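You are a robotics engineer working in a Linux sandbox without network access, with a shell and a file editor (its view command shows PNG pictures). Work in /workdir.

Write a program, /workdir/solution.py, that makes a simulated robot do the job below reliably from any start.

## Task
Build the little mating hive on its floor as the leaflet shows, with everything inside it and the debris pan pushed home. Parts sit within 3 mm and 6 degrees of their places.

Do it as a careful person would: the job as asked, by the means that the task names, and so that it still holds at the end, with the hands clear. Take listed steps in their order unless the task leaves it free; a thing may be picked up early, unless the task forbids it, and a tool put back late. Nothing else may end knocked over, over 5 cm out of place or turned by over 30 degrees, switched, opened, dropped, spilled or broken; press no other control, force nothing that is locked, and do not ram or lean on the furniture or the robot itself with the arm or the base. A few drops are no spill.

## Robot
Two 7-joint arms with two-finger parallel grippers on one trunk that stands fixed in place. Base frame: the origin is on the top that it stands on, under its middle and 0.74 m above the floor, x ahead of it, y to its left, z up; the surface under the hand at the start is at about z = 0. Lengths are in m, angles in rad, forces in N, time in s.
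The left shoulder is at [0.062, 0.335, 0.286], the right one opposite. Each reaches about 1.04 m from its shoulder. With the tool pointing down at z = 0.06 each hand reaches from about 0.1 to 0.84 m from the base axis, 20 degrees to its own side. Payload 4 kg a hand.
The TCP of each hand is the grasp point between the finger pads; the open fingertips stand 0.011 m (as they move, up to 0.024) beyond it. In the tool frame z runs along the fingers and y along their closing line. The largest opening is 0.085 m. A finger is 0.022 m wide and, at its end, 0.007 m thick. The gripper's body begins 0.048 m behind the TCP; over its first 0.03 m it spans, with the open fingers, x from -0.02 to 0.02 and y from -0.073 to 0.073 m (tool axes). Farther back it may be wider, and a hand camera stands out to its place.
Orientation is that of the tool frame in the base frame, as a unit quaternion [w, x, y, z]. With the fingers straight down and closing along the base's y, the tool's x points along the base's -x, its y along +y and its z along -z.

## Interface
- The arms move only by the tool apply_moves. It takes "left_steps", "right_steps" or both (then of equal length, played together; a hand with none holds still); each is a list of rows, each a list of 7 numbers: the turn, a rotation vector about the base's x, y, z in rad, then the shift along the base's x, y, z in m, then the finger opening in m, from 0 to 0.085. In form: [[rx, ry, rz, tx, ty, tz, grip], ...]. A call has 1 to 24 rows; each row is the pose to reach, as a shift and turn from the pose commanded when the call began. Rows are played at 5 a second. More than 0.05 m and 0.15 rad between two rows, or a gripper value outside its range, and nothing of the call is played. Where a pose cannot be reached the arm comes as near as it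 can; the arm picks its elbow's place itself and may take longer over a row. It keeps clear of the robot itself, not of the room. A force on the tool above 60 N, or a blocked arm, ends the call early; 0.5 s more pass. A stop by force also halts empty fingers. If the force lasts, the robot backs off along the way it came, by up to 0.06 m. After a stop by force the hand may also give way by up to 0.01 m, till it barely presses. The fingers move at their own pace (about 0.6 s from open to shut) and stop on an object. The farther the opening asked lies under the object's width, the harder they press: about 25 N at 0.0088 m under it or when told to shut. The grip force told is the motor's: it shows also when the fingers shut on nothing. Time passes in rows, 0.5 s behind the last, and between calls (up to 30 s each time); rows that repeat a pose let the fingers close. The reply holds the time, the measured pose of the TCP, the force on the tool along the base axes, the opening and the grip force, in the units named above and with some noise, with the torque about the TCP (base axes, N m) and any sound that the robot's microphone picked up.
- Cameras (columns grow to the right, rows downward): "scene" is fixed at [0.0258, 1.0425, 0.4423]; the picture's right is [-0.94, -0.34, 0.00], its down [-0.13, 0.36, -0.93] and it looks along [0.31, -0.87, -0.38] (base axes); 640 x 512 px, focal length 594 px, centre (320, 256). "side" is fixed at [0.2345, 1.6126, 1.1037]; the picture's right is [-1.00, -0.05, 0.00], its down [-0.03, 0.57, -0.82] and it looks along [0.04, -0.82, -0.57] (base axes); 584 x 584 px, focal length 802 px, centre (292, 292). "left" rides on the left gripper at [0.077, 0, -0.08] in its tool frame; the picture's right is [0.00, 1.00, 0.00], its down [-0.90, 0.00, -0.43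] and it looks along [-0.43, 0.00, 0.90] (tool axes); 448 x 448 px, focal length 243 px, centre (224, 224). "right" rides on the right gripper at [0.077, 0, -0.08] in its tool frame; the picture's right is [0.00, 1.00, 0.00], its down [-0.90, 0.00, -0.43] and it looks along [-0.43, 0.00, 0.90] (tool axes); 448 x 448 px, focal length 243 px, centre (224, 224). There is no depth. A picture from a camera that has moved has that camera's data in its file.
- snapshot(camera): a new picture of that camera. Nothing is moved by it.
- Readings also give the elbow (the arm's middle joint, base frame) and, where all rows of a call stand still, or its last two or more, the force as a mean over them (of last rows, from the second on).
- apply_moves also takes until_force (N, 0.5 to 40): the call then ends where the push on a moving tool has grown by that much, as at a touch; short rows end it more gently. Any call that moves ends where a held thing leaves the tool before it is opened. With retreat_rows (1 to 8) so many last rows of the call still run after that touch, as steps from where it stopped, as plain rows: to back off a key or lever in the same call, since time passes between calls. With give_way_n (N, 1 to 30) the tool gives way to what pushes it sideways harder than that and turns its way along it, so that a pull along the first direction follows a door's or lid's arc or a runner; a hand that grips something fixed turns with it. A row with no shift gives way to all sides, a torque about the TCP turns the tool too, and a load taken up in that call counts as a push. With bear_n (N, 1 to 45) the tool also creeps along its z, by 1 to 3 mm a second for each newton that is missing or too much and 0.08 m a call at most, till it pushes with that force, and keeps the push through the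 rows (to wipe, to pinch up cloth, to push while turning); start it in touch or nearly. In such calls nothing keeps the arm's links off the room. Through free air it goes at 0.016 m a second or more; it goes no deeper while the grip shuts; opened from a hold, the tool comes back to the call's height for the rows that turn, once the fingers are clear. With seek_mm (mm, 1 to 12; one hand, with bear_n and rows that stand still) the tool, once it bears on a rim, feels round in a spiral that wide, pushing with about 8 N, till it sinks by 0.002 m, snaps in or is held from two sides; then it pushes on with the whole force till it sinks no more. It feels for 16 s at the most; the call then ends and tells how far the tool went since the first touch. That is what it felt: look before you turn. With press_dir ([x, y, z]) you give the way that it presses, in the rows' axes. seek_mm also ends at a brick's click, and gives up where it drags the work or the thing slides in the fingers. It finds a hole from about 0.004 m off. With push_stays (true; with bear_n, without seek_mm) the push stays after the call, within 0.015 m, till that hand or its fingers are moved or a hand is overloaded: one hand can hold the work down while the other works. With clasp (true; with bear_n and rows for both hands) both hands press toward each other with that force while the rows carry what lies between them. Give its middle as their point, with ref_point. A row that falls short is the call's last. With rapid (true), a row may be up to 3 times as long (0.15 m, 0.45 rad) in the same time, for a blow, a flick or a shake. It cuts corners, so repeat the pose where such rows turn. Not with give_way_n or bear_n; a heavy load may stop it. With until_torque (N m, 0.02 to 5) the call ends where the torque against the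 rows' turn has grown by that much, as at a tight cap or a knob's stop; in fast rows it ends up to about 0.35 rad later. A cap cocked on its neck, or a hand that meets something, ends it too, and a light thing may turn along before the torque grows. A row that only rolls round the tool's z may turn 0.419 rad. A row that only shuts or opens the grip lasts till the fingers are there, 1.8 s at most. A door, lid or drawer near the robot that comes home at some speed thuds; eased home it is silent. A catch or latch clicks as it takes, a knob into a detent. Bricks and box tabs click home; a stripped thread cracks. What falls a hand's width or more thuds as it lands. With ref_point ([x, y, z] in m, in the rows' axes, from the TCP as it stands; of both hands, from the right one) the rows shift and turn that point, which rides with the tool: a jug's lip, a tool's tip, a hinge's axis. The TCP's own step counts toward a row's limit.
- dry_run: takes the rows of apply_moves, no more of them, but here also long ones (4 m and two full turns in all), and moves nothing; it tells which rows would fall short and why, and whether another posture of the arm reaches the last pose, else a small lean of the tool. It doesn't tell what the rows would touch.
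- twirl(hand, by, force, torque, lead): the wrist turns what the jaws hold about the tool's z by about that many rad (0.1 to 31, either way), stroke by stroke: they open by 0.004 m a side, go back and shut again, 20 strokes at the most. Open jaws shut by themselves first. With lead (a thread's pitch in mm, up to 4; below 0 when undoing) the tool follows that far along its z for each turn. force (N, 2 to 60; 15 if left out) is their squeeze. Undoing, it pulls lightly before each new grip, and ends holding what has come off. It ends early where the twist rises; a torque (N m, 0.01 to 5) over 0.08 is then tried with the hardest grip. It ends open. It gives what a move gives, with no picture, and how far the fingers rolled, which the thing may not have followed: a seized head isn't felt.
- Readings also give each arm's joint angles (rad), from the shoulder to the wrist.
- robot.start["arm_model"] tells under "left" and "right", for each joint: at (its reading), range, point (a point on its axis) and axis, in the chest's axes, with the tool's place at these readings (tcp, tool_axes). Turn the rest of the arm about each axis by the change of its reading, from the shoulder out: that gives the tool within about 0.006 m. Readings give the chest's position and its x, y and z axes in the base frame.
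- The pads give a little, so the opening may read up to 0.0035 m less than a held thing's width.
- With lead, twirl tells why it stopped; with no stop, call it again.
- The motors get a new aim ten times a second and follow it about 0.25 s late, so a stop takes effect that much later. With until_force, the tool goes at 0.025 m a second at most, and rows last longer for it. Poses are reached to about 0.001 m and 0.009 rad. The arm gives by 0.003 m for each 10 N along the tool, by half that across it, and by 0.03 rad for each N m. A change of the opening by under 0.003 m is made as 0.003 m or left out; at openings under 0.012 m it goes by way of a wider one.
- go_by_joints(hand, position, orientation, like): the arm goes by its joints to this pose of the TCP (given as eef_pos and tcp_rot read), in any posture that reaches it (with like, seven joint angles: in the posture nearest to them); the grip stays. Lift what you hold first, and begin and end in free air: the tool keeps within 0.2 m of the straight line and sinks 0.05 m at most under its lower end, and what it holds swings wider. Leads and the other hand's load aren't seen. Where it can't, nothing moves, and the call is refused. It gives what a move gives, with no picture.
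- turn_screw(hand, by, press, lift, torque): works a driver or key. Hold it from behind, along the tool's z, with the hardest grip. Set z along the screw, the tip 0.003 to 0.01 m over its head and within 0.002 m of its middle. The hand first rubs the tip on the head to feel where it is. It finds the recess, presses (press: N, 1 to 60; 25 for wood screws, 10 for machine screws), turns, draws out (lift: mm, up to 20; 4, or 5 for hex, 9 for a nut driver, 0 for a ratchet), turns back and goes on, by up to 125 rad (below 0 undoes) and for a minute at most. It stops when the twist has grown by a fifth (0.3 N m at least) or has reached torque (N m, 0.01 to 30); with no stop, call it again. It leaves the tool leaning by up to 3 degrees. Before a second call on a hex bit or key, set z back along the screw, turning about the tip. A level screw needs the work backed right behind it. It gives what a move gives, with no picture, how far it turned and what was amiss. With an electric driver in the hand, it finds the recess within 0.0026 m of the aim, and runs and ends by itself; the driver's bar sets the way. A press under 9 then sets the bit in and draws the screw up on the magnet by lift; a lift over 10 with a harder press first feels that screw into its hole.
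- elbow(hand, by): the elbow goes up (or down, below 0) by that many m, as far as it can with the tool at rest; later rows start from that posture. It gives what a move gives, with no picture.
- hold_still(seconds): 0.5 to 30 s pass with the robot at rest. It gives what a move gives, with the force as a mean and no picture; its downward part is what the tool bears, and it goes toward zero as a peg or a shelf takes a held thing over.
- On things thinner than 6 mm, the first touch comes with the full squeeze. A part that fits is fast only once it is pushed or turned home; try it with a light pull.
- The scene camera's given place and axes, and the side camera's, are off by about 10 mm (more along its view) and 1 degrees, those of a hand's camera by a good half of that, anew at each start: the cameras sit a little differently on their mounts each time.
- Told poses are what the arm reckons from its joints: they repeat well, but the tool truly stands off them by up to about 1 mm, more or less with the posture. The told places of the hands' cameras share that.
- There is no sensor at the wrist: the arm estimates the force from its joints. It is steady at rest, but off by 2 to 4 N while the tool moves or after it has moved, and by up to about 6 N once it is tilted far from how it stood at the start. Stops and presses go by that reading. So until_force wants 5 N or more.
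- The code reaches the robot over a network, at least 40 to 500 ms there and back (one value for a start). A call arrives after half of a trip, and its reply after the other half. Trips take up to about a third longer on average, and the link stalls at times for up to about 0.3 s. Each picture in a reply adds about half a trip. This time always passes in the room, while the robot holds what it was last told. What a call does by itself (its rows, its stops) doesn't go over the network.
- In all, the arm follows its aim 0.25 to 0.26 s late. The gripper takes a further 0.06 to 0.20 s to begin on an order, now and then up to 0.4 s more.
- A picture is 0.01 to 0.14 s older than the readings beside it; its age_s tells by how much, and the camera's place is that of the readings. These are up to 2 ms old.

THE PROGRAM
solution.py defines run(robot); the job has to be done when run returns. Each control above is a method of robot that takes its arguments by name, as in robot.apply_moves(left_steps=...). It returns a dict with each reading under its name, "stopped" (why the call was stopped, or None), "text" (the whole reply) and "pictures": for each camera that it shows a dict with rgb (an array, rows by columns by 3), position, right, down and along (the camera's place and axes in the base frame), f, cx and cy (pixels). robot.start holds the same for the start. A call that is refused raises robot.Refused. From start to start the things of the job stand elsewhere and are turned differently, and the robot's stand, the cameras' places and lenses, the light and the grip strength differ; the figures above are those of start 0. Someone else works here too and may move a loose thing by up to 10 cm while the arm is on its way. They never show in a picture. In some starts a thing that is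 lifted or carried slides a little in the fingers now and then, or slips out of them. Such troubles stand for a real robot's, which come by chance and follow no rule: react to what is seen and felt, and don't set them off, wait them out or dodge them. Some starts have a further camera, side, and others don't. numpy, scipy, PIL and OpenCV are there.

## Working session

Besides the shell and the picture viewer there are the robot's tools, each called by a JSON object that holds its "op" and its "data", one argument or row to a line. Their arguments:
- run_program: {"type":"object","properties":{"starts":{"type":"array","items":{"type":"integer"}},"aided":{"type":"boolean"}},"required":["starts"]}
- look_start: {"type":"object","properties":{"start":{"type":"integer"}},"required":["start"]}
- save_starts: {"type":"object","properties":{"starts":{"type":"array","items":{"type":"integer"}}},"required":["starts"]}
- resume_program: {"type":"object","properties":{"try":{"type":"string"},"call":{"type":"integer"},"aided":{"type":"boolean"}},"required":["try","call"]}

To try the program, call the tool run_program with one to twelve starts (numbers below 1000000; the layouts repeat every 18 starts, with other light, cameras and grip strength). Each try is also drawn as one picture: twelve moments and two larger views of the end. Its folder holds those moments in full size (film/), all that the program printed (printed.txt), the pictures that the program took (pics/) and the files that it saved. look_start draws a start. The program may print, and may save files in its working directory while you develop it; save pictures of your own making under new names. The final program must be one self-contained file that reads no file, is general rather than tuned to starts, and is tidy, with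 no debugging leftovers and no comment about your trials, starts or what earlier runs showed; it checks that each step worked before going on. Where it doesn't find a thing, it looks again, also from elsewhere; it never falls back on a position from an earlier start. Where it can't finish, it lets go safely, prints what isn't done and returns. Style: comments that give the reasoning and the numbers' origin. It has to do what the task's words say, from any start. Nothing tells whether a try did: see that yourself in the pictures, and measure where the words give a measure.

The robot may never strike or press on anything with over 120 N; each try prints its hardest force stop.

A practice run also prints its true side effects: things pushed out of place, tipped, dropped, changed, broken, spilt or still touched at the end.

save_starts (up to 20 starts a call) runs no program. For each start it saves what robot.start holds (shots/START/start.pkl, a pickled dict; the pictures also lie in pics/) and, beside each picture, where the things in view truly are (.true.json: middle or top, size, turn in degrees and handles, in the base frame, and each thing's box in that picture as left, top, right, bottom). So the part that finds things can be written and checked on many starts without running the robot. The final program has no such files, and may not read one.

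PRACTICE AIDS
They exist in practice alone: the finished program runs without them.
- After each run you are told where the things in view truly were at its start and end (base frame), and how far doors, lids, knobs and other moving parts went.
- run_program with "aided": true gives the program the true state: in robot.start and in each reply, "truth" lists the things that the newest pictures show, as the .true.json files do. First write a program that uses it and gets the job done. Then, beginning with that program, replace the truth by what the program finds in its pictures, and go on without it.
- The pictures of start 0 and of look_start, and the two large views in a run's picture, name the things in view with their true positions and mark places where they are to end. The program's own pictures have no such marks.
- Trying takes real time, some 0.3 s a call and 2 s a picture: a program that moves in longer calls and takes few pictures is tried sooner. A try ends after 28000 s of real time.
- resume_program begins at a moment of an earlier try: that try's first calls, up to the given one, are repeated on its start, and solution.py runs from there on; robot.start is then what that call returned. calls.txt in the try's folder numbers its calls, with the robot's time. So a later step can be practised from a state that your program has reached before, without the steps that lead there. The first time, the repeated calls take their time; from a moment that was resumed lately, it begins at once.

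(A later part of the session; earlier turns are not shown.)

```bash
cd /workdir; cp solution.py /tmp/dev_031.py; cut -c1-230 runs/031_start118/notes.txt | grep -v -E "home_in|orient" | sed -n '/\] pan </,$p' | head -120
```

```text
[409] pan <0.1 -116.8 0.2 yaw 0.01 tilt 0.12> [4.8819 4.8593]
[409] CHECKPOINT survey cpu 66 wall 177
[409] PUSH left [  0.     -96.      30.9451] 4.59e-06
[412] measure debris pan <0.2 -116.1 2.3 yaw -0.03 tilt 1.02> in hand [-0.6951 -0.2821  2.1316] base [ 0.      0.     -0.0063] [  0.7771   0.7771   0.9453 934.    ] [0. 0. 0. 0.] [np.float64(0.78)]
[420] measure debris pan <0.5 -86.5 2.9 yaw 0.11 tilt 0.90> in hand [-0.2407  0.2265  0.8792] base [-0.  0.  0.] [  0.7948   0.7948   0.9509 914.    ] [  0.0006   0.0011   0.0423 492.    ] [np.float64(0.79)]
[420] confirm floor <289.4 91.7 -0.0 yaw 120.74 tilt 0.01> Support(score=np.float64(0.09526271612511843), edges=np.float64(0.11888360905152845), colours=np.float64(0.301310768449401), length=np.int64(2610))
[420] confirm floor <299.4 91.6 -0.0 yaw 98.85 tilt 0.02> Support(score=np.float64(0.08671880768861716), edges=np.float64(0.10182422487522214), colours=np.float64(0.3516520287277853), length=np.int64(3086))
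[420] confirm floor <337.9 14.6 -0.0 yaw -59.26 tilt 0.04> Support(score=np.float64(0.10267974977010114), edges=np.float64(0.11520437735786629), colours=np.float64(0.39128340541384854), length=np.int64(2812))
[420] confirm floor <298.3 6.4 0.0 yaw -149.25 tilt 0.01> Support(score=np.float64(0.07776810807692913), edges=np.float64(0.08747125733317493), colours=np.float64(0.3890704266512731), length=np.int64(3078))
[420] TROUBLE the floor isn't where it was 
[430] confirm frame rack <195.5 -284.0 -0.1 yaw -84.60 tilt 0.17> Support(score=np.float64(0.7423352277167417), edges=np.float64(0.7423352277167417), colours=np.float64(0.9462432724423739), length=np.int64(4264))
[430] confirm debris pan <312.4 36.6 3.0 yaw 120.96 tilt 0.97> Support(score=np.float64(0.5711415546132305), edges=np.float64(0.5711415546132305), colours=np.float64(0.7039456105928455), length=np.int64(4308))
[430] confirm debris pan <312.0 37.6 0.3 yaw 120.54 tilt 0.28> Support(score=np.float64(0.5920998441877989), edges=np.float64(0.5920998441877989), colours=np.float64(0.7039330636234831), length=np.int64(4310))
[430] confirm debris pan <312.0 37.6 0.3 yaw 120.54 tilt 0.25> Support(score=np.float64(0.5907060017476199), edges=np.float64(0.5907060017476199), colours=np.float64(0.7040729276508051), length=np.int64(4310))
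[430] confirm debris pan <303.6 58.5 -0.0 yaw 102.86 tilt 0.01> Support(score=np.float64(0.1782017908042577), edges=np.float64(0.1782017908042577), colours=np.float64(0.584342361616354), length=np.int64(4314))
[430] confirm debris pan <307.1 102.3 -0.0 yaw 67.89 tilt 0.02> Support(score=np.float64(0.13845802718685946), edges=np.float64(0.14570410434891015), colours=np.float64(0.45026854463413823), length=np.int64(4220))
[430] confirm feeder <383.3 -181.3 0.3 yaw -66.15 tilt 0.31> Support(score=np.float64(0.7516778285408556), edges=np.float64(0.7516778285408556), colours=np.float64(0.8963077246926525), length=np.int64(1524))
[430] confirm floor <210.9 -22.8 0.0 yaw 120.64 tilt 0.10> Support(score=np.float64(0.7329921415424684), edges=np.float64(0.7329921415424684), colours=np.float64(0.9360505071524583), length=np.int64(15274))
[430] confirm floor <229.3 -54.1 0.1 yaw -59.36 tilt 0.19> Support(score=np.float64(0.30138047933205186), edges=np.float64(0.30138047933205186), colours=np.float64(0.7555255689965285), length=np.int64(15222))
[430] confirm frame rack <195.5 -283.8 -0.1 yaw -84.60 tilt 0.11> Support(score=np.float64(0.769017391584737), edges=np.float64(0.769017391584737), colours=np.float64(0.9478544824699866), length=np.int64(4084))
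[430] confirm debris pan <312.0 37.6 0.4 yaw 120.52 tilt 0.40> Support(score=np.float64(0.7648722041950137), edges=np.float64(0.7648722041950137), colours=np.float64(0.8296330702329544), length=np.int64(2864))
[430] confirm feeder <383.3 -181.4 0.3 yaw -66.20 tilt 0.25> Support(score=np.float64(0.7680168842659619), edges=np.float64(0.7680168842659619), colours=np.float64(0.9190447949435723), length=np.int64(1390))
[430] confirm floor <210.9 -22.7 0.0 yaw 120.64 tilt 0.13> Support(score=np.float64(0.7326395910836113), edges=np.float64(0.7326395910836113), colours=np.float64(0.9361002158670454), length=np.int64(15276))
[430] PUSH left [  0.     -96.      30.9451] 1.6e-05
[433] measure debris pan <0.3 -116.5 2.2 yaw -0.06 tilt 1.15> in hand [-1.0455 -0.6493  1.7759] base [ 0.      0.     -0.0499] [  0.7898   0.7898   0.9506 934.    ] [0. 0. 0. 0.] [np.float64(0.79)]
[441] measure debris pan <0.2 -85.8 2.3 yaw 0.04 tilt 0.99> in hand [-0.4376 -0.4324  0.3258] base [0. 0. 0.] [  0.7866   0.7866   0.9464 906.    ] [  0.       0.       0.0301 544.    ] [np.float64(0.79)]
[441] confirm floor <309.4 3.6 -0.0 yaw -60.13 tilt 0.01> Support(score=np.float64(0.09916138758142885), edges=np.float64(0.11167986992586725), colours=np.float64(0.3879074415761039), length=np.int64(2862))
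[441] confirm floor <282.9 83.9 0.1 yaw 96.49 tilt 0.01> Support(score=np.float64(0.10386907615482201), edges=np.float64(0.1257988322975978), colours=np.float64(0.32567599601483305), length=np.int64(3400))
[441] confirm floor <271.4 62.8 0.0 yaw 120.57 tilt 0.03> Support(score=np.float64(0.09143964164652645), edges=np.float64(0.1118366702595776), colours=np.float64(0.31761770476795503), length=np.int64(2896))
[441] confirm floor <270.6 -10.5 -0.1 yaw -149.23 tilt 0.00> Support(score=np.float64(0.08341579946721021), edges=np.float64(0.09462576705864209), colours=np.float64(0.3815336674155067), length=np.int64(3030))
[441] TROUBLE the floor isn't where it was 
[452] confirm frame rack <195.8 -283.3 -0.1 yaw -84.55 tilt 0.12> Support(score=np.float64(0.6989392312638989), edges=np.float64(0.6989392312638989), colours=np.float64(0.9406849599663855), length=np.int64(4386))
[452] confirm debris pan <285.7 22.6 2.5 yaw 120.63 tilt 1.02> Support(score=np.float64(0.5520256219364083), edges=np.float64(0.5520256219364083), colours=np.float64(0.7895448966186066), length=np.int64(4328))
[452] confirm debris pan <285.3 22.3 0.2 yaw 120.45 tilt 0.07> Support(score=np.float64(0.5485800691110877), edges=np.float64(0.5485800691110877), colours=np.float64(0.7913142959651116), length=np.int64(4330))
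[452] confirm debris pan <278.8 37.6 0.0 yaw 107.09 tilt 0.04> Support(score=np.float64(0.2222803759694206), edges=np.float64(0.2222803759694206), colours=np.float64(0.7335042776398452), length=np.int64(4228))
[452] confirm debris pan <347.9 -13.8 -0.0 yaw 179.36 tilt 0.03> Support(score=np.float64(0.14014190617219477), edges=np.float64(0.15298421127399175), colours=np.float64(0.41605470267257405), length=np.int64(4272))
[452] confirm debris pan <299.8 5.2 -0.0 yaw 138.18 tilt 0.03> Support(score=np.float64(0.18298104440666527), edges=np.float64(0.18298104440666527), colours=np.float64(0.6440513105949964), length=np.int64(4460))
[452] confirm feeder <383.4 -181.6 0.4 yaw -65.99 tilt 0.22> Support(score=np.float64(0.7869187690411559), edges=np.float64(0.7869187690411559), colours=np.float64(0.9036867273813458), length=np.int64(1902))
[452] confirm floor <185.3 -38.2 0.1 yaw 120.71 tilt 0.10> Support(score=np.float64(0.744338252151412), edges=np.float64(0.744338252151412), colours=np.float64(0.9498648951860137), length=np.int64(15054))
[452] confirm floor <204.3 -70.0 0.0 yaw -59.41 tilt 0.46> Support(score=np.float64(0.308578684659454), edges=np.float64(0.308578684659454), colours=np.float64(0.7761891521490983), length=np.int64(14960))
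[452] confirm frame rack <195.7 -283.3 -0.1 yaw -84.57 tilt 0.12> Support(score=np.float64(0.7454407629264134), edges=np.float64(0.7454407629264134), colours=np.float64(0.9578288827411405), length=np.int64(3782))
[452] confirm debris pan <285.6 22.2 2.4 yaw 120.62 tilt 1.01> Support(score=np.float64(0.730758575919934), edges=np.float64(0.730758575919934), colours=np.float64(0.9600408928968982), length=np.int64(2894))
[452] confirm feeder <383.5 -181.7 0.5 yaw -65.93 tilt 0.22> Support(score=np.float64(0.8012839222735724), edges=np.float64(0.8012839222735724), colours=np.float64(0.9383909696555829), length=np.int64(1858))
[452] confirm floor <185.3 -38.1 0.1 yaw 120.70 tilt 0.13> Support(score=np.float64(0.7436146529238427), edges=np.float64(0.7436146529238427), colours=np.float64(0.9499723897805243), length=np.int64(15070))
[452] PUSH left [  0.     -96.      30.9451] 1.65e-05
[455] measure debris pan <0.3 -116.1 2.4 yaw -0.08 tilt 1.17> in hand [-0.5165 -0.7841 -0.0387] base [ 0.      0.     -0.1103] [  0.7623   0.7623   0.9481 936.    ] [0. 0. 0. 0.] [np.float64(0.76)]
[463] measure debris pan <-0.4 -88.8 2.8 yaw -0.25 tilt 0.85> in hand [-0.1212 -0.7719  0.761 ] base [-0.1686 -0.2505 -0.    ] [  0.778    0.778    0.9508 924.    ] [  0.0015   0.0028   0.0446 538.    ] [np.float64(0.78)]
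[463] confirm floor <230.9 90.4 -0.0 yaw 90.44 tilt 0.01> Support(score=np.float64(0.13254354639027102), edges=np.float64(0.17416549690342642), colours=np.float64(0.2610206886371157), length=np.int64(1880))
[463] confirm floor <285.9 -10.5 0.0 yaw -59.17 tilt 0.01> Support(score=np.float64(0.10207945378879478), edges=np.float64(0.11448211510193669), colours=np.float64(0.3916628916045237), length=np.int64(3028))
[463] confirm floor <250.2 44.8 -0.0 yaw 120.52 tilt 0.02> Support(score=np.float64(0.08591518334684423), edges=np.float64(0.09909224812765019), colours=np.float64(0.36702224412315965), length=np.int64(3008))
[463] TROUBLE the floor isn't where it was 
[474] confirm frame rack <195.7 -283.7 -0.1 yaw -84.63 tilt 0.13> Support(score=np.float64(0.7194328229600875), edges=np.float64(0.7194328229600875), colours=np.float64(0.9590961013401904), length=np.int64(3352))
[474] confirm debris pan <262.8 7.3 3.0 yaw 120.51 tilt 0.99> Support(score=np.float64(0.6406937325011145), edges=np.float64(0.6406937325011145), colours=np.float64(0.8415131785691565), length=np.int64(4264))
[474] confirm feeder <383.5 -181.7 0.5 yaw -65.58 tilt 0.23> Support(score=np.float64(0.7862767003879819), edges=np.float64(0.7862767003879819), colours=np.float64(0.981040231993459), length=np.int64(1422))
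[474] confirm floor <162.0 -52.4 0.1 yaw 120.47 tilt 0.10> Support(score=np.float64(0.7352297432337171), edges=np.float64(0.7352297432337171), colours=np.float64(0.9318010571300326), length=np.int64(15626))
[474] confirm debris pan <262.6 6.9 2.9 yaw 120.56 tilt 0.98> Support(score=np.float64(0.7302609749747211), edges=np.float64(0.7302609749747211), colours=np.float64(0.9779895145709712), length=np.int64(3194))
[474] confirm feeder <383.5 -181.7 0.6 yaw -65.58 tilt 0.23> Support(score=np.float64(0.7862971088515672), edges=np.float64(0.7862971088515672), colours=np.float64(0.980973220767522), length=np.int64(1422))
[474] confirm floor <162.1 -52.3 0.2 yaw 120.47 tilt 0.13> Support(score=np.float64(0.7354968390126244), edges=np.float64(0.7354968390126244), colours=np.float64(0.9314470246276547), length=np.int64(15626))
[474] PUSH right [  0.     -96.      30.9451] 1.67e-05
[478] measure debris pan <0.7 -117.6 1.3 yaw 0.30 tilt 1.61> in hand [ 0.8152  0.1868 -1.6646] base [ 0.2708 -0.6338 -0.1774] [   0.7666    0.7666    0.9574 1396.    ] [   0.6995    0.6995    0.9425 2100.    ] [np.float64(0.77)]
[481] stopped apply_moves stopped in row 8 (right hand): the force on the tool changed by as much as was asked; the commanded pose now lies on the row's line, as far along as the tool got
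[486] measure debris pan <1.0 -117.4 0.7 yaw 0.13 tilt 1.40> in hand [ 2.2415 -0.0621 -1.3457] base [-1.0264 -0.41    0.0167] [   0.76      0.76      0.9769 1372.    ] [   0.7248    0.7248    0.9648 2560.    ] [np.float64(0.76)]
[486] pushed 30 floor gave 1.09 to go 108 seen - felt -1.9
[489] stopped apply_moves stopped in row 7 (right hand): the force on the tool changed by as much as was asked; the commanded pose now lies on the row's line, as far along as the tool got
[494] measure debris pan <1.4 -117.9 0.8 yaw 0.46 tilt 1.42> in hand [ 2.6901 -1.1204 -1.2616] base [-1.2052 -0.6514 -0.0013] [   0.7723    0.7723    0.976  1370.    ] [   0.721     0.721     0.9717 2602.    ] [np.float64(0.77)]
[494] pushed 109 floor gave 1.37 to go 108 seen - felt -1.79
[494] TROUBLE the debris pan isn't home 
[494] PUSH right [  0.     -96.      30.9451] 1.14e-06
[497] measure debris pan <-0.4 -118.2 -4.6 yaw 1.74 tilt 2.63> in hand [ 3.775  -2.4681 -6.6202] base [-0.1747  0.3342  0.0454] [   0.5943    0.5943    0.9543 1432.    ] [   0.6674    0.6674    0.8246 2266.    ] [np.float64(0.59)]
[497] TROUBLE the debris pan isn't where it was let go 
[497] PUSH right [  0.     -96.      30.9451] 4.5e-06
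[500] measure debris pan <-0.6 -117.8 -5.3 yaw 1.72 tilt 3.28> in hand [-0.0596 -0.9085 -0.6421] base [ 0.2794 -0.6158 -0.0281] [   0.5842    0.5842    0.9392 1326.    ] [   0.6912    0.6912    0.81   2256.    ] [np.float64(0.58)]
[503] stopped apply_moves stopped in row 8 (right hand): the force on the tool changed by as much as was asked; the commanded pose now lies on the row's line, as far along as the tool got
[508] measure debris pan <0.0 -120.4 -2.2 yaw 1.43 tilt 2.31> in hand [ 3.8016  1.2053 -4.2112] base [-1.1054 -0.7158  0.025 ] [   0.5361    0.5361    0.9551 1446.    ] [   0.7096    0.7096    0.8559 2680.    ] [np.float64(0.54)]
[508] pushed 30 floor gave 1.31 to go 111 seen - felt -3.91
[511] stopped apply_moves stopped in row 8 (right hand): the force on the tool changed by as much as was asked; the commanded pose now lies on the row's line, as far along as the tool got
[516] measure debris pan <5.0 -116.7 2.0 yaw 4.20 tilt 0.43> in hand [ 0.5019 -0.3499 -0.0722] base [-1.8038 -1.8236 -0.033 ] [   0.3029    0.3029    0.9    1268.    ] [   0.7234    0.7234    0.9569 2532.    ] [np.float64(0.3)]
[516] pushed 110 floor gave 2.45 to go 107 seen - felt -0.278
[516] TROUBLE the debris pan isn't home 
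[516] DRAW OUT <5.5 -116.4 2.0 yaw 4.29 tilt 0.04>
[516] TAKE debris pan right lean 0 [  0.    -73.     37.921] [-0. -1. -0.] open 40 cost 0.0486
[521] confirm debris pan <261.9 -3.3 1.9 yaw 115.68 tilt 0.02> Support(score=np.float64(0.6889718546060881), edges=np.float64(0.6889718546060881), colours=np.float64(0.9848196063574188), length=np.int64(1106))
[524] confirm debris pan <262.1 -4.1 2.0 yaw 116.08 tilt 0.03> Support(score=np.float64(0.7585857002609716), edges=np.float64(0.7585857002609716), colours=np.float64(0.9859503337556834), length=np.int64(1094))
[526] gap 15.8 of 16
[532] measure debris pan <1.5 -130.8 -0.3 yaw 0.01 tilt 0.06> in hand [ 0.9645  0.2539 -0.1325] base [0.2908 0.0102 0.1071] [   0.7744    0.7744    0.9821 1340.    ] [   0.7891    0.7891    0.9766 1156.    ] [np.float64(0.77)]
[532] DRAWN <1.5 -130.8 -0.3 yaw 0.01 tilt 0.06>
[532] TAKE debris pan right lean 0 [  0.    -73.     37.921] [-0. -1. -0.] open 40 cost 0.0465
[537] confirm debris pan <274.5 2.3 -0.1 yaw 115.66 tilt 0.05> Support(score=np.float64(0.709699364311583), edges=np.float64(0.709699364311583), colours=np.float64(0.9943832992663619), length=np.int64(1524))
[540] confirm debris pan <274.2 2.3 -0.2 yaw 116.08 tilt 0.02> Support(score=np.float64(0.7857995023345451), edges=np.float64(0.7857995023345451), colours=np.float64(0.9871718471134532), length=np.int64(1190))
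[542] gap 15.8 of 16
[544] witness [-50.4231   0.1734 204.3499]
[548] measure debris pan <1.1 -131.9 -0.2 yaw 0.02 tilt 0.11> in hand [ 1.2057 -0.548  -0.0037] base [-0.001 -0.504 -0.078] [   0.7211    0.7211    0.9624 1924.    ] [   0.7656    0.7656    0.9468 3596.    ] [np.float64(0.67), np.
[548] pan gripped <1.1 -131.9 -0.2 yaw 0.02 tilt 0.11>
[556] lined up <0.3 -126.1 5.0 yaw -0.04 tilt 0.27>
[561] measure debris pan <-0.8 -109.9 6.3 yaw -0.02 tilt 0.38> in hand [-0.1586  0.469  -1.0583] base [-1.3014  0.0264 -0.0822] [   0.7328    0.7328    0.9558 1346.    ] [   0.7679    0.7679    0.9529 3636.    ] [np.float64(0.69),
[564] PUSH right [  0.     -96.      30.9451] 2.11e-05
[571] measure debris pan <1.2 -108.5 -0.9 yaw -0.56 tilt 0.98> in hand [-0.5985  1.5056 -0.8549] base [1.5583 0.4154 0.0731] [  0.7003   0.7003   0.9459 956.    ] [   0.7098    0.7098    0.9233 5714.    ] [np.float64(0.7), np.floa
[581] measure debris pan <0.7 -79.4 1.3 yaw -0.28 tilt 2.22> in hand [ 0.412   0.1261 -0.7113] base [-0.4461  0.3182 -0.02  ] [   0.7344    0.7344    0.9594 1420.    ] [   0.7126    0.7126    0.9657 7924.    ] [np.float64(0.74), n
[581] pushed 30 floor gave 0.26 to go 69.9 seen - felt -0.425
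[592] measure debris pan <0.1 -9.1 3.2 yaw 0.40 tilt 0.56> in hand [1.5808 0.1665 1.1408] base [-0.7151 -0.2504 -0.0618] [  0.7134   0.7134   0.6268 390.    ] [   0.7486    0.7486    0.9731 7146.    ] [np.float64(0.71), np.float64
[592] pushed 72.5 floor gave 0.752 to go -0.364 seen - felt -1.49
[592] measure debris pan <0.6 -9.7 4.0 yaw 0.03 tilt 0.08> in hand [ 0.6088 -0.1972 -0.0032] base [ 0.1843  0.0589 -0.0025] [  0.6489   0.6489   0.6257 510.    ] [   0.7511    0.7511    0.973  7142.    ] [np.float64(0.65), np.floa
[592] CHECK debris pan 0.64 0.0796 [  0.6489   0.6489   0.6257 510.    ]
```

```bash
cd /workdir; wc -l src/*.py; grep -n "def " src/i_job.py
```

```text
   114 src/a_geometry.py
   115 src/b_arm.py
   299 src/c_shapes.py
   482 src/d_vision.py
   111 src/dd_hunt.py
   258 src/e_world.py
   323 src/f_planning.py
   267 src/g_robot.py
   259 src/h_transfer.py
   968 src/i_job.py
  3196 total
19:def slab(height):
25:    def __init__(self, robot):
36:    def survey(self):
73:    def first_calibration(self, views):
87:    def calibrate(self, views):
104:    def search(self, things, views, optional=(), near=None):
131:    def look_from_afar(self, points, distance, dislike=None):
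145:    def unplaced(self, shape):
148:    def host(self, step):
152:    def ways(self, step):
155:    def takes(self, part, at=None, pinching=False):
162:    def rehearse(self, site, takes, limit):
184:    def choose_site(self):
219:    def locate(self, hand, part):
234:    def pictures(self, hand):
237:    def measure(self, views, part, host=GROUND, doubt=ASKEW):
264:    def call_witness(self, hand, points, postures, anew=False):
274:        def dislike(directions):
286:    def grip(self, part, transfer):
315:    def close(self, hand, part, opening):
323:    def take(self, part, transfer):
344:    def held_fit(self, hand, step):
349:    def let_go(self, hand, opening, carrier):
357:    def givings(self, part, step):
361:    def pass_on(self, hand, step):
403:    def insert(self, hand, step):
415:        def tool(at, depth=0.0):
418:        def depth():
422:        def gauge(twice=False):
429:        def enter():
448:        def sink():
489:    def bring_fingers(self, part, way, choices):
502:    def centre_candy(self):
536:    def pan_depths(self):
540:    def pan_within(self, side, angle, nearest):
545:    def pan_started(self):
549:    def pan_way_out(self):
553:    def start_pan(self):
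592:    def draw_out(self):
606:    def push_home(self):
612:        def still_to_go():
648:    def place_pan(self):
663:    def seen_near(self, views, part, host, doubt=ASKEW):
672:    def check(self, views, part, step):
674:        def astray():
700:    def look_twice(self, part):
702:        def dislike(directions):
714:    def looks_seated(self, part, step):
725:    def holder(self):
728:    def detour(self, part, takes, step=None, limit=np.inf):
750:    def plan(self, step):
769:    def options(self, step, part, takes, limit):
788:    def fetch(self, step):
812:    def put_aside(self, hand, step=None):
823:    def deliver(self, step):
838:    def settle_floor(self):
840:        def astray():
849:    def place(self, step):
854:    def reseat(self, part, views):
872:    def look_for(self, thing):
900:    def recover(self):
910:    def persist(self, action, *arguments):
926:    def carry_out(self, step):
937:    def build(self):
942:    def stand_back(self):
958:def run(robot):
```

```bash
cd /workdir; cat src/i_job.py
```

```text
# ----------------------------------------------------------------------------
# The job.
# ----------------------------------------------------------------------------
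DOWN = np.diag([-1.0, 1, -1])
# How far under a thing's width the jaws are sent: 10 mm gives the full grip.
SQUEEZE = {CANDY: 3 * MM}
# The things that stand safely on the bare table.
STABLE = FLOOR, PAN, FEEDER, CANDY, BLOCK, CROWN, CELL, ROOF
# Till the walls are found the arms keep between their own columns, and within 0.75 m.
CAGE = Shape(mirrored(box(900, (400, 900), (0, 1500), PLAIN), 1) + box((750, 900), 400, (0, 1500), PLAIN), spacing=1.0)
GROUND = Thing("ground", None, np.eye(4))
TRIES = 14
BY_TABLE, BY_HAND = "by way of the table", "from hand to hand"
# The slot is 2 mm higher and 3 mm wider than the pan: how far aside and over its bottom the pan is tried.
PAN_OFFSETS = MM * np.array([(0, 0, 1.4), (-0.6, 0, 2.2), (0.6, 0, 0.6), (0.6, 0, 1.8), (-0.6, 0, 1), (0, 0, 3)])


def slab(height):
    """Stands for whatever hasn't been seen yet."""
    return Thing("unseen", Shape(box(1500, 1500, (0, height), PLAIN), spacing=1.0), np.eye(4))


class Job:
    def __init__(self, robot):
        self.world = World()
        self.rig = Rig(robot, self.world)
        self.floor = self.world.floor
        self.built, self.site, self.witness, self.pan_tries = [], None, None, 0
        # Of the held part: the step that puts it back, and by which way its grip is to be changed first.
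        self.origin, self.staging = None, None
        self.failures = collections.Counter()

    # ---- Looking round ----

    def survey(self):
        """Find everything, and learn the cameras' mounts from it."""
        world, rig = self.world, self.rig
        # Till the table has been seen, the hands stay high and the limbs over 200 mm.
        world.scene, world.unseen = [], [slab(200)]
        views = []
        for hand in rig.hands:
            rig.rise(hand, 0.42)
        # The hand that is farthest over on the other's side goes first.
        order = sorted(rig.hands, key=lambda h: h.T[1, 3] * np.sign(h.arm.shoulder[1]))
        for hand in order:
            posture = hand.arm.solve(pose((0.33, 0.2 * np.sign(hand.arm.shoulder[1]), 0.45), DOWN), 0)[0][0]
            rig.travel(hand, np.r_[posture[:6], 2.4 * np.sign(hand.q[6])])
        for hand in order:
            start = hand.q
            for quarter in range(4):
                rig.swing(hand, start - quarter * np.pi / 2 * np.sign(start[6]) * np.eye(7)[6])
                views.append(rig.picture(hand))
            hand.camera.learn_table(views[-4:])
        world.unseen = []
        world.find(world.room, views)
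        self.first_calibration(views)
        self.search([world.room], views)
        world.square_room(views)
        self.search([world.floor, world.wall_rack, world.frame_rack, world.crown, world.pan, world.roof,
                     world.feeder, world.candy, world.block, world.cell], views, [world.stand])
        # Close and slanting views of the floor fix the mounts along their lines of sight.
        corners = carry(self.floor.T, FLOOR.balls[:12, :3])
        for hand in order:
            for side in 1, -1:
                wanted = unit(EZ + side * 0.7 * EY)
                views.append(rig.look(corners, 0.27, [hand], lambda directions: 3 * (1 - directions @ wanted)))
        views = [view for view in views if view]
        self.calibrate(views)
        for thing in world.crown, *world.side_walls:
            world.orient(thing, views, world.scene)

    def first_calibration(self, views):
        """Learn the mounts roughly from the floor, which has the most edges, wherever it seems to be."""
        world, floor = self.world, self.floor
        floor.T = np.eye(4)
        for place in likely_places(views, world.scene, [floor], world.on_table, 3):
            floor.T = place
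            world.admit(floor)
            world.orient(floor, views, world.scene)
            if self.calibrate(views):
                return
            world.forget(floor)
            for view in views:
                view.camera.error, view.slip = np.zeros((2, 6))

    def calibrate(self, views):
        """Learn the mounts from the floor, then from all that is known; tells whether the floor showed."""
        world = self.world
        locked = careful_fit(views, world.scene, {self.floor: standing(10 * MM, 0.1)}, [[self.floor]], mounts=True)
        world.orient(self.floor, locked, world.scene)
        parts = [thing for thing in world.scene if thing.shape in GRASPS]
        free = {thing.on or thing: standing(10 * MM, 0.1) for thing in parts}
        for thing in free:
            world.confirm(thing, views, False)
        free.update({thing: standing(0.5 * MM, 0.01) for thing in parts if thing.on})
        fit(views, world.scene, free, parts, (3, 2, 2, 1.5, 1.5, 1.5), mounts=True)
        for view in locked:
            view.camera.doubt = 2 * MM
        for view in views:
            view.mask_robot()
        return bool(locked)

    def search(self, things, views, optional=(), near=None):
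        """Find these things in the views, looking further where the table has been seen worst."""
        world, rig = self.world, self.rig
        places = np.mgrid[-0.3:1.15:0.04, -1:1:0.04, 0.02:1].reshape(3, -1).T
        for _ in range(12):
            for thing in [*things, *optional]:
                if thing not in world.scene and views:
                    world.find(thing, views, near)
            lost = [thing for thing in things if thing not in world.scene]
            spots = places[world.on_table(places[:, :2], 0.04)]
            spots = spots[room_from_things(np.c_[spots + 0.03 * EZ, 0 * spots[:, 0]][:, None], world.scene) > 0.03]
            spots = spots[room_from_balls(np.c_[spots, 0 * spots[:, 0]][:, None], rig.fixed_balls()) > 0.01]
            seen = np.zeros(len(spots))
            for view in views:
                points = carry(inverse(view.T), spots)
                seen += view.visible(points, world.scene) * (0.6 / np.linalg.norm(points, axis=1)) ** 2
            need = np.exp(-seen) * (1 if near is None else np.exp(-np.linalg.norm(spots - near[0], axis=1) ** 2 / near[1] ** 2))
            if not lost:
                return
            apart_squared = ((spots[:, None] - spots) ** 2).sum(2)
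            middle = (np.exp(-apart_squared / 0.15 ** 2) @ need).argmax()
            patch = spots[np.argsort(apart_squared[middle] / need)[:12]]
            more = self.look_from_afar(patch + 0.15 * EZ, 0.25)
            views += more
            places = places if more else places[np.linalg.norm(places - spots[middle], axis=1) > 0.15]
        raise Impasse("not found: " + ", ".join(thing.name for thing in lost))

    def look_from_afar(self, points, distance, dislike=None):
        """A list with a picture, if a camera gets there with the hands kept over whatever hasn't been seen."""
        world, rig = self.world, self.rig
        for hand in rig.hands:
            rig.rise(hand, 0.2 + (2 * hand.load.shape.radius if hand.load else 0))
        world.unseen = [slab(150)] + [Thing("unseen walls", CAGE, np.eye(4))] * (world.room not in world.scene)
        try:
            view = rig.look(points, distance, None, dislike)
        finally:
            world.unseen = []
        return [view] if view else []

    # ---- Choosing where to build ----

    def unplaced(self, shape):
        return [thing for thing in self.world.things if thing.shape is shape and thing not in self.built]

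    def host(self, step):
        """The thing that has the step's seat."""
        return next((thing for thing in self.world.things if thing.shape is step.on), GROUND)

    def ways(self, step):
        return step.ways(self.host(step).T)

    def takes(self, part, at=None, pinching=False):
        """Each hand's ways to take the part; those that have failed before are dearer."""
        choices = GRASPS[part.shape] + (pinches(part.shape) if pinching else [])
        return {hand: {grasp: found._replace(cost=found.cost + self.failures[hand, part] + self.failures[hand, grasp])
                       for grasp, found in takings(self.rig, hand, part, part.T if at is None else at, choices).items()}
                for hand in self.rig.hands}

    def rehearse(self, site, takes, limit):
        """What all the steps would cost with the floor at this site, as far as the limit."""
        poses = [(thing, thing.on, thing.at) for thing in self.world.things]
        self.floor.T, total, left = site, 0, list(takes)
        for step in STEPS:
            part = next(part for part in left if part.shape is step.shape)
            left.remove(part)
            ways = self.ways(step)
            transfer = best_transfer(self.rig, part, ways, takes[part])
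            if transfer is None:
                # A part can be set down and taken afresh, if only some grasp brings it to its seat.
                possible = any(givings(self.rig, hand, part, ways, GRASPS[part.shape]) for hand in self.rig.hands)
                total += 12 if possible and part.shape in STABLE else 40 if possible else np.inf
            else:
                total += min(transfer.cost, 12)
            part.on, part.at = self.host(step), step.seat
            if total > limit:
                break
        for thing, carrier, at in poses:
            thing.on, thing.at = carrier, at
        return total

    def choose_site(self):
        """Where to build: where the floor is, if the job can be done there, else on free table.

        It needs room all round, and 150 mm before the slot for the pan and the hand that brings it.
        """
        world, rig = self.world, self.rig
        parts = [thing for thing in world.things if thing.shape in GRASPS and thing is not self.floor]
        takes = {part: self.takes(part) for part in parts}
        pan_way = [chain((x, -0.075, 0.008), (x, -0.19, 0.008), 0.012) for x in (-0.05, 0, 0.05)]
        hands_over = [(0, -0.215, 0.02, 0.01), (0, -0.215, 0.11, 0.03), (-0.13, 0, 0.13, 0.03)]
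        balls = np.vstack([FLOOR.balls[:40] * [1, 1, 1, 0], *pan_way, hands_over])
        others = [thing for thing in world.scene if thing not in (self.floor, world.pan)]
        poses, costs = free_places(rig, level(self.floor.T), balls, others, 0.05, 24)
        clear = room_from_things(placed(poses, FLOOR.balls), [world.pan], table=False) > 0.01
        here = self.floor.T
        # Moving the floor is reckoned as dear as setting a part down on the way.
        best, chosen = np.inf, here
        if len(poses) and not differ(poses[0], here, 2 * MM, 0.03):
            best = self.rehearse(here, takes, np.inf) - 8
        NOTE("site here", here, best, len(poses))
        floor_takes = self.takes(self.floor)
        for site in itertools.islice(spread_out(poses[clear], costs[clear]), 8):
            if best < 22:
                break
            transfer = best_transfer(rig, self.floor, self.ways(set_down(self.floor, site)), floor_takes)
            total = np.inf if transfer is None else transfer.cost + self.rehearse(site, takes, best - transfer.cost)
            NOTE("site", site, transfer and transfer.cost, total)
            if total < best:
                best, chosen = total, site
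        if best == np.inf:
            raise Impasse("no place on the table has room to build in")
        return chosen

    # ---- Measuring ----

    def locate(self, hand, part):
        """Bring the part's pose, and its neighbours', up to date from the hand's camera."""
        world = self.world
        views = [self.rig.picture(hand)]
        base = part.on or part
        if not world.find(base, views, (base.middle(), MOVED), True):
            raise Trouble(f"the {base.name} isn't where it was")
        if part.on:
            free = {base: standing(MM, 0.01), part: ASKEW if base is self.floor else IN_RACK}
            fit(views, world.scene, free, family(base, world.scene))
            NOTE("racked", part.name, part.T, support(views, world.scene, [part]))
        if part.shape in (SIDE_WALL, CROWN):
            world.orient(part, views, world.scene)
        world.refresh(views, part.middle(), [base])

    def pictures(self, hand):
        return [self.rig.picture(h) for h in (hand, self.witness) if h]

    def measure(self, views, part, host=GROUND, doubt=ASKEW):
        """Fit the part, held or just let go, and the host with all on it to the views; tells the part's support."""
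        world, base, hand = self.world, host.on or host, self.holder()
        if hand and not hand.holds():
            raise Trouble(f"the {part.name} has slipped out")
        group = [thing for thing in family(base, world.scene) if thing is not part and base is not GROUND]
        free = {thing: standing(5 * MM, 0.05) if thing is base else SEATED for thing in group}
        free[part] = IN_JAWS if hand else doubt
        for afresh in False, True:
            was = part.at, base.T  # NOTE
            base.T = level(base.T)
            if hand:
                hand.square_load()
            careful_fit(views, world.scene, free, [things for things in ([part], group) if things])
            found, ground = support(views, world.scene, [part]), support(views, world.scene, group)
            NOTE("measure", part.name, inverse(host.T) @ part.T, "in hand", (part.at - was[0])[:3, 3] * 1000, "base", (base.T - was[1])[:3, 3] * 1000, np.array(found), np.array(ground), [round(support([v], world.scene, [part]).edges, 2) for v in views])
            moved, slid = ground.length > 300 and ground.edges < 0.45, hand and found.score < FAIR
            if afresh or not (moved or slid):
                break
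            if moved and not world.find(base, views, (base.middle(), MOVED)):
                raise Trouble(f"the {base.name} isn't where it was")
            if slid:
                world.follow(part, views, 1.7 if hand.grasp.straight else 0.7)
        if hand and missing(found, part.shape):
            raise Trouble(f"the {part.name} isn't seen in the jaws")
        return found

    def call_witness(self, hand, points, postures, anew=False):
        """Bring the other hand's camera to where it sees these points, clear of the hand's postures.

        A picture tells little along its line of sight.  The holder's own camera looks along
        the pads, so the witness looks across them; anew, it looks square to how it did before.
        """
        rig = self.rig
        across = unit([side * hand.T[:3, 1] + 0.7 * EZ for side in (1, -1)])
        before = unit((rig.other(hand).T @ MOUNT)[:3, 3] - points.mean(0))

        def dislike(directions):
            sights = np.linspace(0.01, 0.2, 20)[:, None, None, None] * directions[:, None] + points
            hidden = room_from_balls(np.concatenate([sights, 0 * sights[..., :1]], -1).transpose(1, 2, 0, 3), holder) < 2 * MM
            return 3 * (abs(directions @ before) if anew else 1 - (directions @ across.T).max(1)) + 2 * hidden.mean(1)

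        holder = hand.arm.balls(postures[len(postures) // 2], hand.gap)[0]
< truncated lines 280-686 >
...t(part.T, at)[1]), part.T
        NOTE("CHECK", part.name, apart(fitted, seat)[0] * 1000, np.degrees(apart(fitted, seat)[1]), np.array(found))
        if astray() and not differ(fitted, seat, 0.02, 0.2):
            # The fit may have settled on the neighbours' edges, and surely has if it lies under the seat.
            part.T, sunk = seat, fitted[2, 3] < seat[2, 3] - 2 * MM
            fit(views, world.scene, {part: 2 * SEATED}, family(host.on or host, world.scene), (2.5, 2, 1.5, 1.5))
            NOTE("   as seated", support(views, world.scene, [part]).score, apart(part.T, seat)[0] * 1000)
            if support(views, world.scene, [part]).score < (FAIR if sunk else found.score - 0.03):
                part.T = fitted
        if astray():
            distance, angle = apart(part.T, seat)
            raise Trouble(f"the {part.name} sits {distance / MM:.1f} mm and {math.degrees(angle):.0f} degrees off its place")
        self.built.append(part)

    def look_twice(self, part):
        """Pictures of the part from two directions, as square to each other as may be."""
        def dislike(directions):
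            if views:
                return 3 * abs(directions @ unit(views[0].T[:3, 3] - part.middle()))
            # The feeder is looked at end on, to see which end is open.
            return 8 * (1 - abs(directions @ part.T[:3, 2])) * (part.shape is FEEDER)

        views = []
        for _ in range(2):
            view = self.rig.look(carry(part.T, part.shape.balls[:30, :3]), 0.14 + part.shape.radius, None, dislike)
            views += [view] if view else []
        return views

    def looks_seated(self, part, step):
        """Look afresh at a part that seemed to sit badly, before it is taken out again."""
        try:
            self.check(self.look_twice(part), part, step)
        except Trouble:
            if part not in self.world.scene:
                raise
        return part in self.built

    # ---- The whole ----

    def holder(self):
        return next((hand for hand in self.rig.hands if hand.load), None)

    def detour(self, part, takes, step=None, limit=np.inf):
        """The cost of a way by a free place on the table, the step to that place, and the transfer there.

        With a step, the part must get on from there to that seat, at a cost under the limit.  It
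        is stood upright if that can be done; else a fallen part is laid down as it lies, or on a side.
        """
        rig, options = self.rig, []
        others = [thing for thing in self.world.scene if thing is not part and thing.on is not part]
        for lying_down, rest in enumerate([level(part.T), part.shape.rested(part.T), *RESTS.get(part.shape, UPRIGHT)[1:]]):
            if options or lying_down and rest[2, 2] > 0.9:
                break
            spots = spread_out(*free_places(rig, rest, part.shape.balls[:30], others, 0.07, 8))
            for tried, spot in enumerate(itertools.islice(spots, 400)):
                first = best_transfer(rig, part, self.ways(set_down(part, spot)), takes)
                second = first and best_transfer(rig, part, self.ways(step or set_down(part, spot)),
                                                 self.takes(part, spot, lying_down > 0))
                if second:
                    options.append((first.cost + second.cost if second.cost < limit else np.inf, set_down(part, spot), first))
                if len(options) == 8 or tried > 40 and (options or part.T[2, 2] < 0.9):
                    break
        return min([(np.inf, None, None), *options], key=lambda option: option[0])

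    def plan(self, step):
        """A part for the step, its transfer (or None), and by which way its grip is to be changed (or None)."""
        # One that sits badly in the hive comes first, then one that lies loose, perhaps on its twins.
        ranked = collections.defaultdict(list)
        for part in self.unplaced(step.shape):
            ranked[0 if part.on is self.floor else 1 if part.on is None else 2].append(part)
        for _, parts in sorted(ranked.items()):
            best = np.inf, parts[0], None, None
            for pinching in False, True:
                for part in parts:
                    options = self.options(step, part, self.takes(part, pinching=pinching), best[0])
                    best = min([best, *options], key=lambda option: option[0])
                if best[0] < 18:
                    break
            # Nothing else goes into a seat that has a part in it.
            if best[2] or any(math.dist(part.T[:3, 3], self.ways(step)[0][0, :3, 3]) < 0.02 for part in parts):
                break
        return best[1:]

    def options(self, step, part, takes, limit):
        """Costs, with what plan tells, for bringing the part to the step's seat: straight, or
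        where that is dear or can't be done, by way of the table or the other hand."""
        direct = best_transfer(self.rig, part, self.ways(step), takes)
        if direct:
            limit = min(limit, direct.cost)
            yield direct.cost, part, direct, None
        if limit > 11 and part.shape in STABLE and any(takes.values()):
            cost, _, transfer = self.detour(part, takes, step, limit - 6)
            limit = min(limit, cost + 3)
            yield cost + 3, part, transfer, BY_TABLE
        if limit > 18 and any(takes.values()):
            gives = self.givings(part, step)
            for hand, take in takes.items():
                for grasp in sorted(take, key=lambda grasp: grasp.cost + take[grasp].cost)[:60:3]:
                    for cost, _ in onward(part.shape, grasp, gives[self.rig.other(hand)], gives[hand])[:1]:
                        cost += grasp.cost + take[grasp].cost
                        yield cost, part, Transfer(hand, grasp, take[grasp], None, cost), BY_HAND

    def fetch(self, step):
        """Take a part for the step, or else a loose part that is in its way; tells the hand."""
        world = self.world
        wanted, transfer, self.staging = part, _, _ = self.plan(step)
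        ends = np.array([wanted.middle(), self.ways(step)[0][0, :3, 3]])
        loose = [thing for thing in world.scene if thing.shape in STABLE and thing.on is None]
        for other in [thing for thing in loose if thing not in (wanted, self.floor)]:
            if transfer is None and other.shape.distance(carry(inverse(other.T), ends)).min() < 0.15:
                world.forget(other)
                freed = self.plan(step)[1]
                world.admit(other)
                part, transfer, self.staging = other, freed and self.detour(other, self.takes(other))[2], BY_TABLE
        if transfer is None:
            raise Impasse(f"no hand can bring the {wanted.name} to its place")
        try:
            self.take(part, transfer)
        except Trouble:
            self.failures.update({(transfer.hand, part): 0.3, (transfer.hand, transfer.grasp): 0.3, part: 1})
            # A loose part that fails again may not lie as it is thought to: it is looked at from all round.
            if part.on is None and self.failures[part] % 2 == 0:
                world.forget(part)
            raise
        return transfer.hand

    def put_aside(self, hand, step=None):
        """Set the held part where it can be taken afresh, for the step if there is one; tells whether there is such a place."""
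        part, aside = hand.load, None
        if part.shape in STABLE:
            aside = self.detour(part, {hand: {hand.grasp_as_it_is(): Fit(None, hand.q[None], 0, 0)}}, step)[1]
        aside = aside or self.origin and self.held_fit(hand, self.origin) and self.origin
        if aside:
            self.insert(hand, aside)
            self.locate(hand, part)
        return bool(aside)

    def deliver(self, step):
        """Bring a part to the step's seat, changing the grip on it where that is needed; tells the hand and the part."""
        for _ in range(5):
            hand = self.holder() or self.fetch(step)
            part = hand.load
            if not self.staging and self.held_fit(hand, step):
                self.insert(hand, step)
                return hand, part
            by_table = self.staging == BY_TABLE if self.staging else part.shape in STABLE
            changes = (self.put_aside, self.pass_on) if by_table else (self.pass_on, self.put_aside)
            if not (any(change(hand, step) for change in changes) if part.shape is step.shape else self.put_aside(hand)):
                # With no other grip to be had, this one has to do.
                self.staging = None
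        raise Trouble(f"no grip brings the {part.name} to its place")

    def settle_floor(self):
        """Have the floor stand where the job can be done, also if someone has moved it."""
        def astray():
            return self.site is None or differ(self.floor.T, self.site, 0.03, 0.3)

        hand = self.holder()
        if hand is None and astray():
            self.site = self.choose_site()
        if hand.load is self.floor if hand else astray():
            self.locate(*self.deliver(set_down(self.floor, self.site)))

    def place(self, step):
        if not any(part.on is self.floor and self.looks_seated(part, step) for part in self.unplaced(step.shape)):
            hand, part = self.deliver(step)
            self.check(self.pictures(hand), part, step)

    def reseat(self, part, views):
        """Whether the part has dropped into its rack or a seat that was below it; then it rides on that again."""
        was = part.T
        for step in (step for step in (self.origin, *STEPS[1:], PAN_IN) if step and step.on and step.shape is part.shape):
            host = self.host(step)
            for at in host.T @ np.array(step.seats):
                filled = any(other.shape is part.shape and not differ(other.T, at, 0.01, np.pi)
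                             for other in self.world.scene if other is not part)
                if not filled and not differ(level(was, at), at, 0.025, np.pi if part.shape is CELL else 0.5):
                    part.T = at
                    self.world.admit(part)
                    if self.measure(views, part, host).score > SURE:
                        part.fix_to(host.on or host)
                        return True
                    self.world.forget(part)
        part.T = was
        return False

    def look_for(self, thing):
        """Find a thing that has fallen or been moved, and see what it has done to its neighbours.

        It is looked for from three sides, and then from more and ever farther round.
        """
        world, views, was = self.world, [], thing.middle() * [1, 1, 0]
        square = 0.06 * np.array([[*corner, 0.5] for corner in CORNERS])
        for attempt in range(10):
            place = thing.middle() * [1, 1, 0] + (attempt > 3) * turn(EZ * 2.4 * attempt) @ EX * 0.025 * attempt
            sights = unit(np.reshape([view.T[:3, 3] - place for view in views[-3:]], (-1, 3)))
            views += self.look_from_afar(place + square, 0.32,
                                         lambda ways: 3 * ((ways @ sights.T).clip(0) ** 4).sum(1) + 2 * abs(ways[:, 2] - 0.8))
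            if attempt < 2 or len(views) < 2:
                continue
            if attempt == 2:
                world.refresh(views, was, [])
            if thing.shape not in GRASPS or thing is self.floor:
                # A rack is known by its parts; if those have been knocked over, it stands where it did.
                if world.find(thing, views, (was, 0.25)) or attempt > 3 and thing is not self.floor:
                    world.admit(thing)
            elif not self.reseat(thing, views) and world.hunt(thing, views[-5:], 0.2 + 0.02 * attempt):
                # Close pictures tell its ways round apart.
                views += self.look_twice(thing)
                world.hunt(thing, views[-4:], 0.06)
            if thing in world.scene:
                return world.review(views, thing.middle(), [thing, *self.built])
        self.search([thing], views, near=(was, 0.3))

    def recover(self):
        """Look for what has been lost from the jaws or from sight."""
        world, hand = self.world, self.holder()
        if hand and not hand.holds():
            world.forget(hand.load)
            self.let_go(hand, hand.grasp.width + 12 * MM, None)
        for thing in world.things:
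            if thing.on is None and thing not in world.scene and thing is not world.stand:
                self.look_for(thing)

    def persist(self, action, *arguments):
        """Try a step again after each trouble, up to TRIES times."""
        tries = 0
        while True:
            try:
                if tries and action != self.survey:
                    self.recover()
                return action(*arguments)
            # A fit to pictures that show next to nothing may end in a ValueError; new pictures cure that too.
            except (Trouble, ValueError) as trouble:
                NOTE("TROUBLE", trouble, "" if isinstance(trouble, Trouble) else traceback.format_exc())
                tries += getattr(trouble, "tries", 1)
                if tries >= TRIES:
                    raise Trouble(trouble) from None
                print(f"Trying again: {trouble}.")

    def carry_out(self, step):
        if step is PAN_BEFORE:
            return self.persist(self.place_pan)
        self.persist(self.place, step)
        if step is CANDY_IN:
            try:
                self.persist(self.centre_candy)
            except Trouble as trouble:
                # That is no reason to leave the rest unbuilt.
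                print(f"The candy may lie over 3 mm aside in the feeder: {trouble}.")

    def build(self):
        self.persist(self.survey)
        for step in STEPS:
            self.carry_out(step)

    def stand_back(self):
        """Put down what is still held, and draw the arms up out of the way."""
        rig, hand = self.rig, self.holder()
        if hand and hand.holds():
            with contextlib.suppress(Trouble):
                self.put_aside(hand)
        if hand and hand.load:
            # With nowhere to take it, the part is lowered till it rests.
            if hand.holds():
                rig.line(hand, shifted(hand.aim, -EZ * hand.aim[2, 3]), until_force=6)
            self.let_go(hand, hand.grasp.width + 12 * MM, None)
        for hand in rig.hands:
            if self.floor in self.world.scene:
                rig.park(hand, np.array([[*self.floor.middle(), 0.25]]))


def run(robot):
    job = Job(robot)
    try:
        job.build()
    except Exception as trouble:
        # Whatever has gone wrong, nothing is left in the jaws.
        print(f"Stopped: {trouble}.")
    with contextlib.suppress(Trouble):
        job.stand_back()
    left = [thing.name for step in dict.fromkeys(step.shape for step in STEPS) for thing in job.unplaced(step)]
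    print("Not in place: " + ", ".join(left) + "." if left else "The hive is built.")
```

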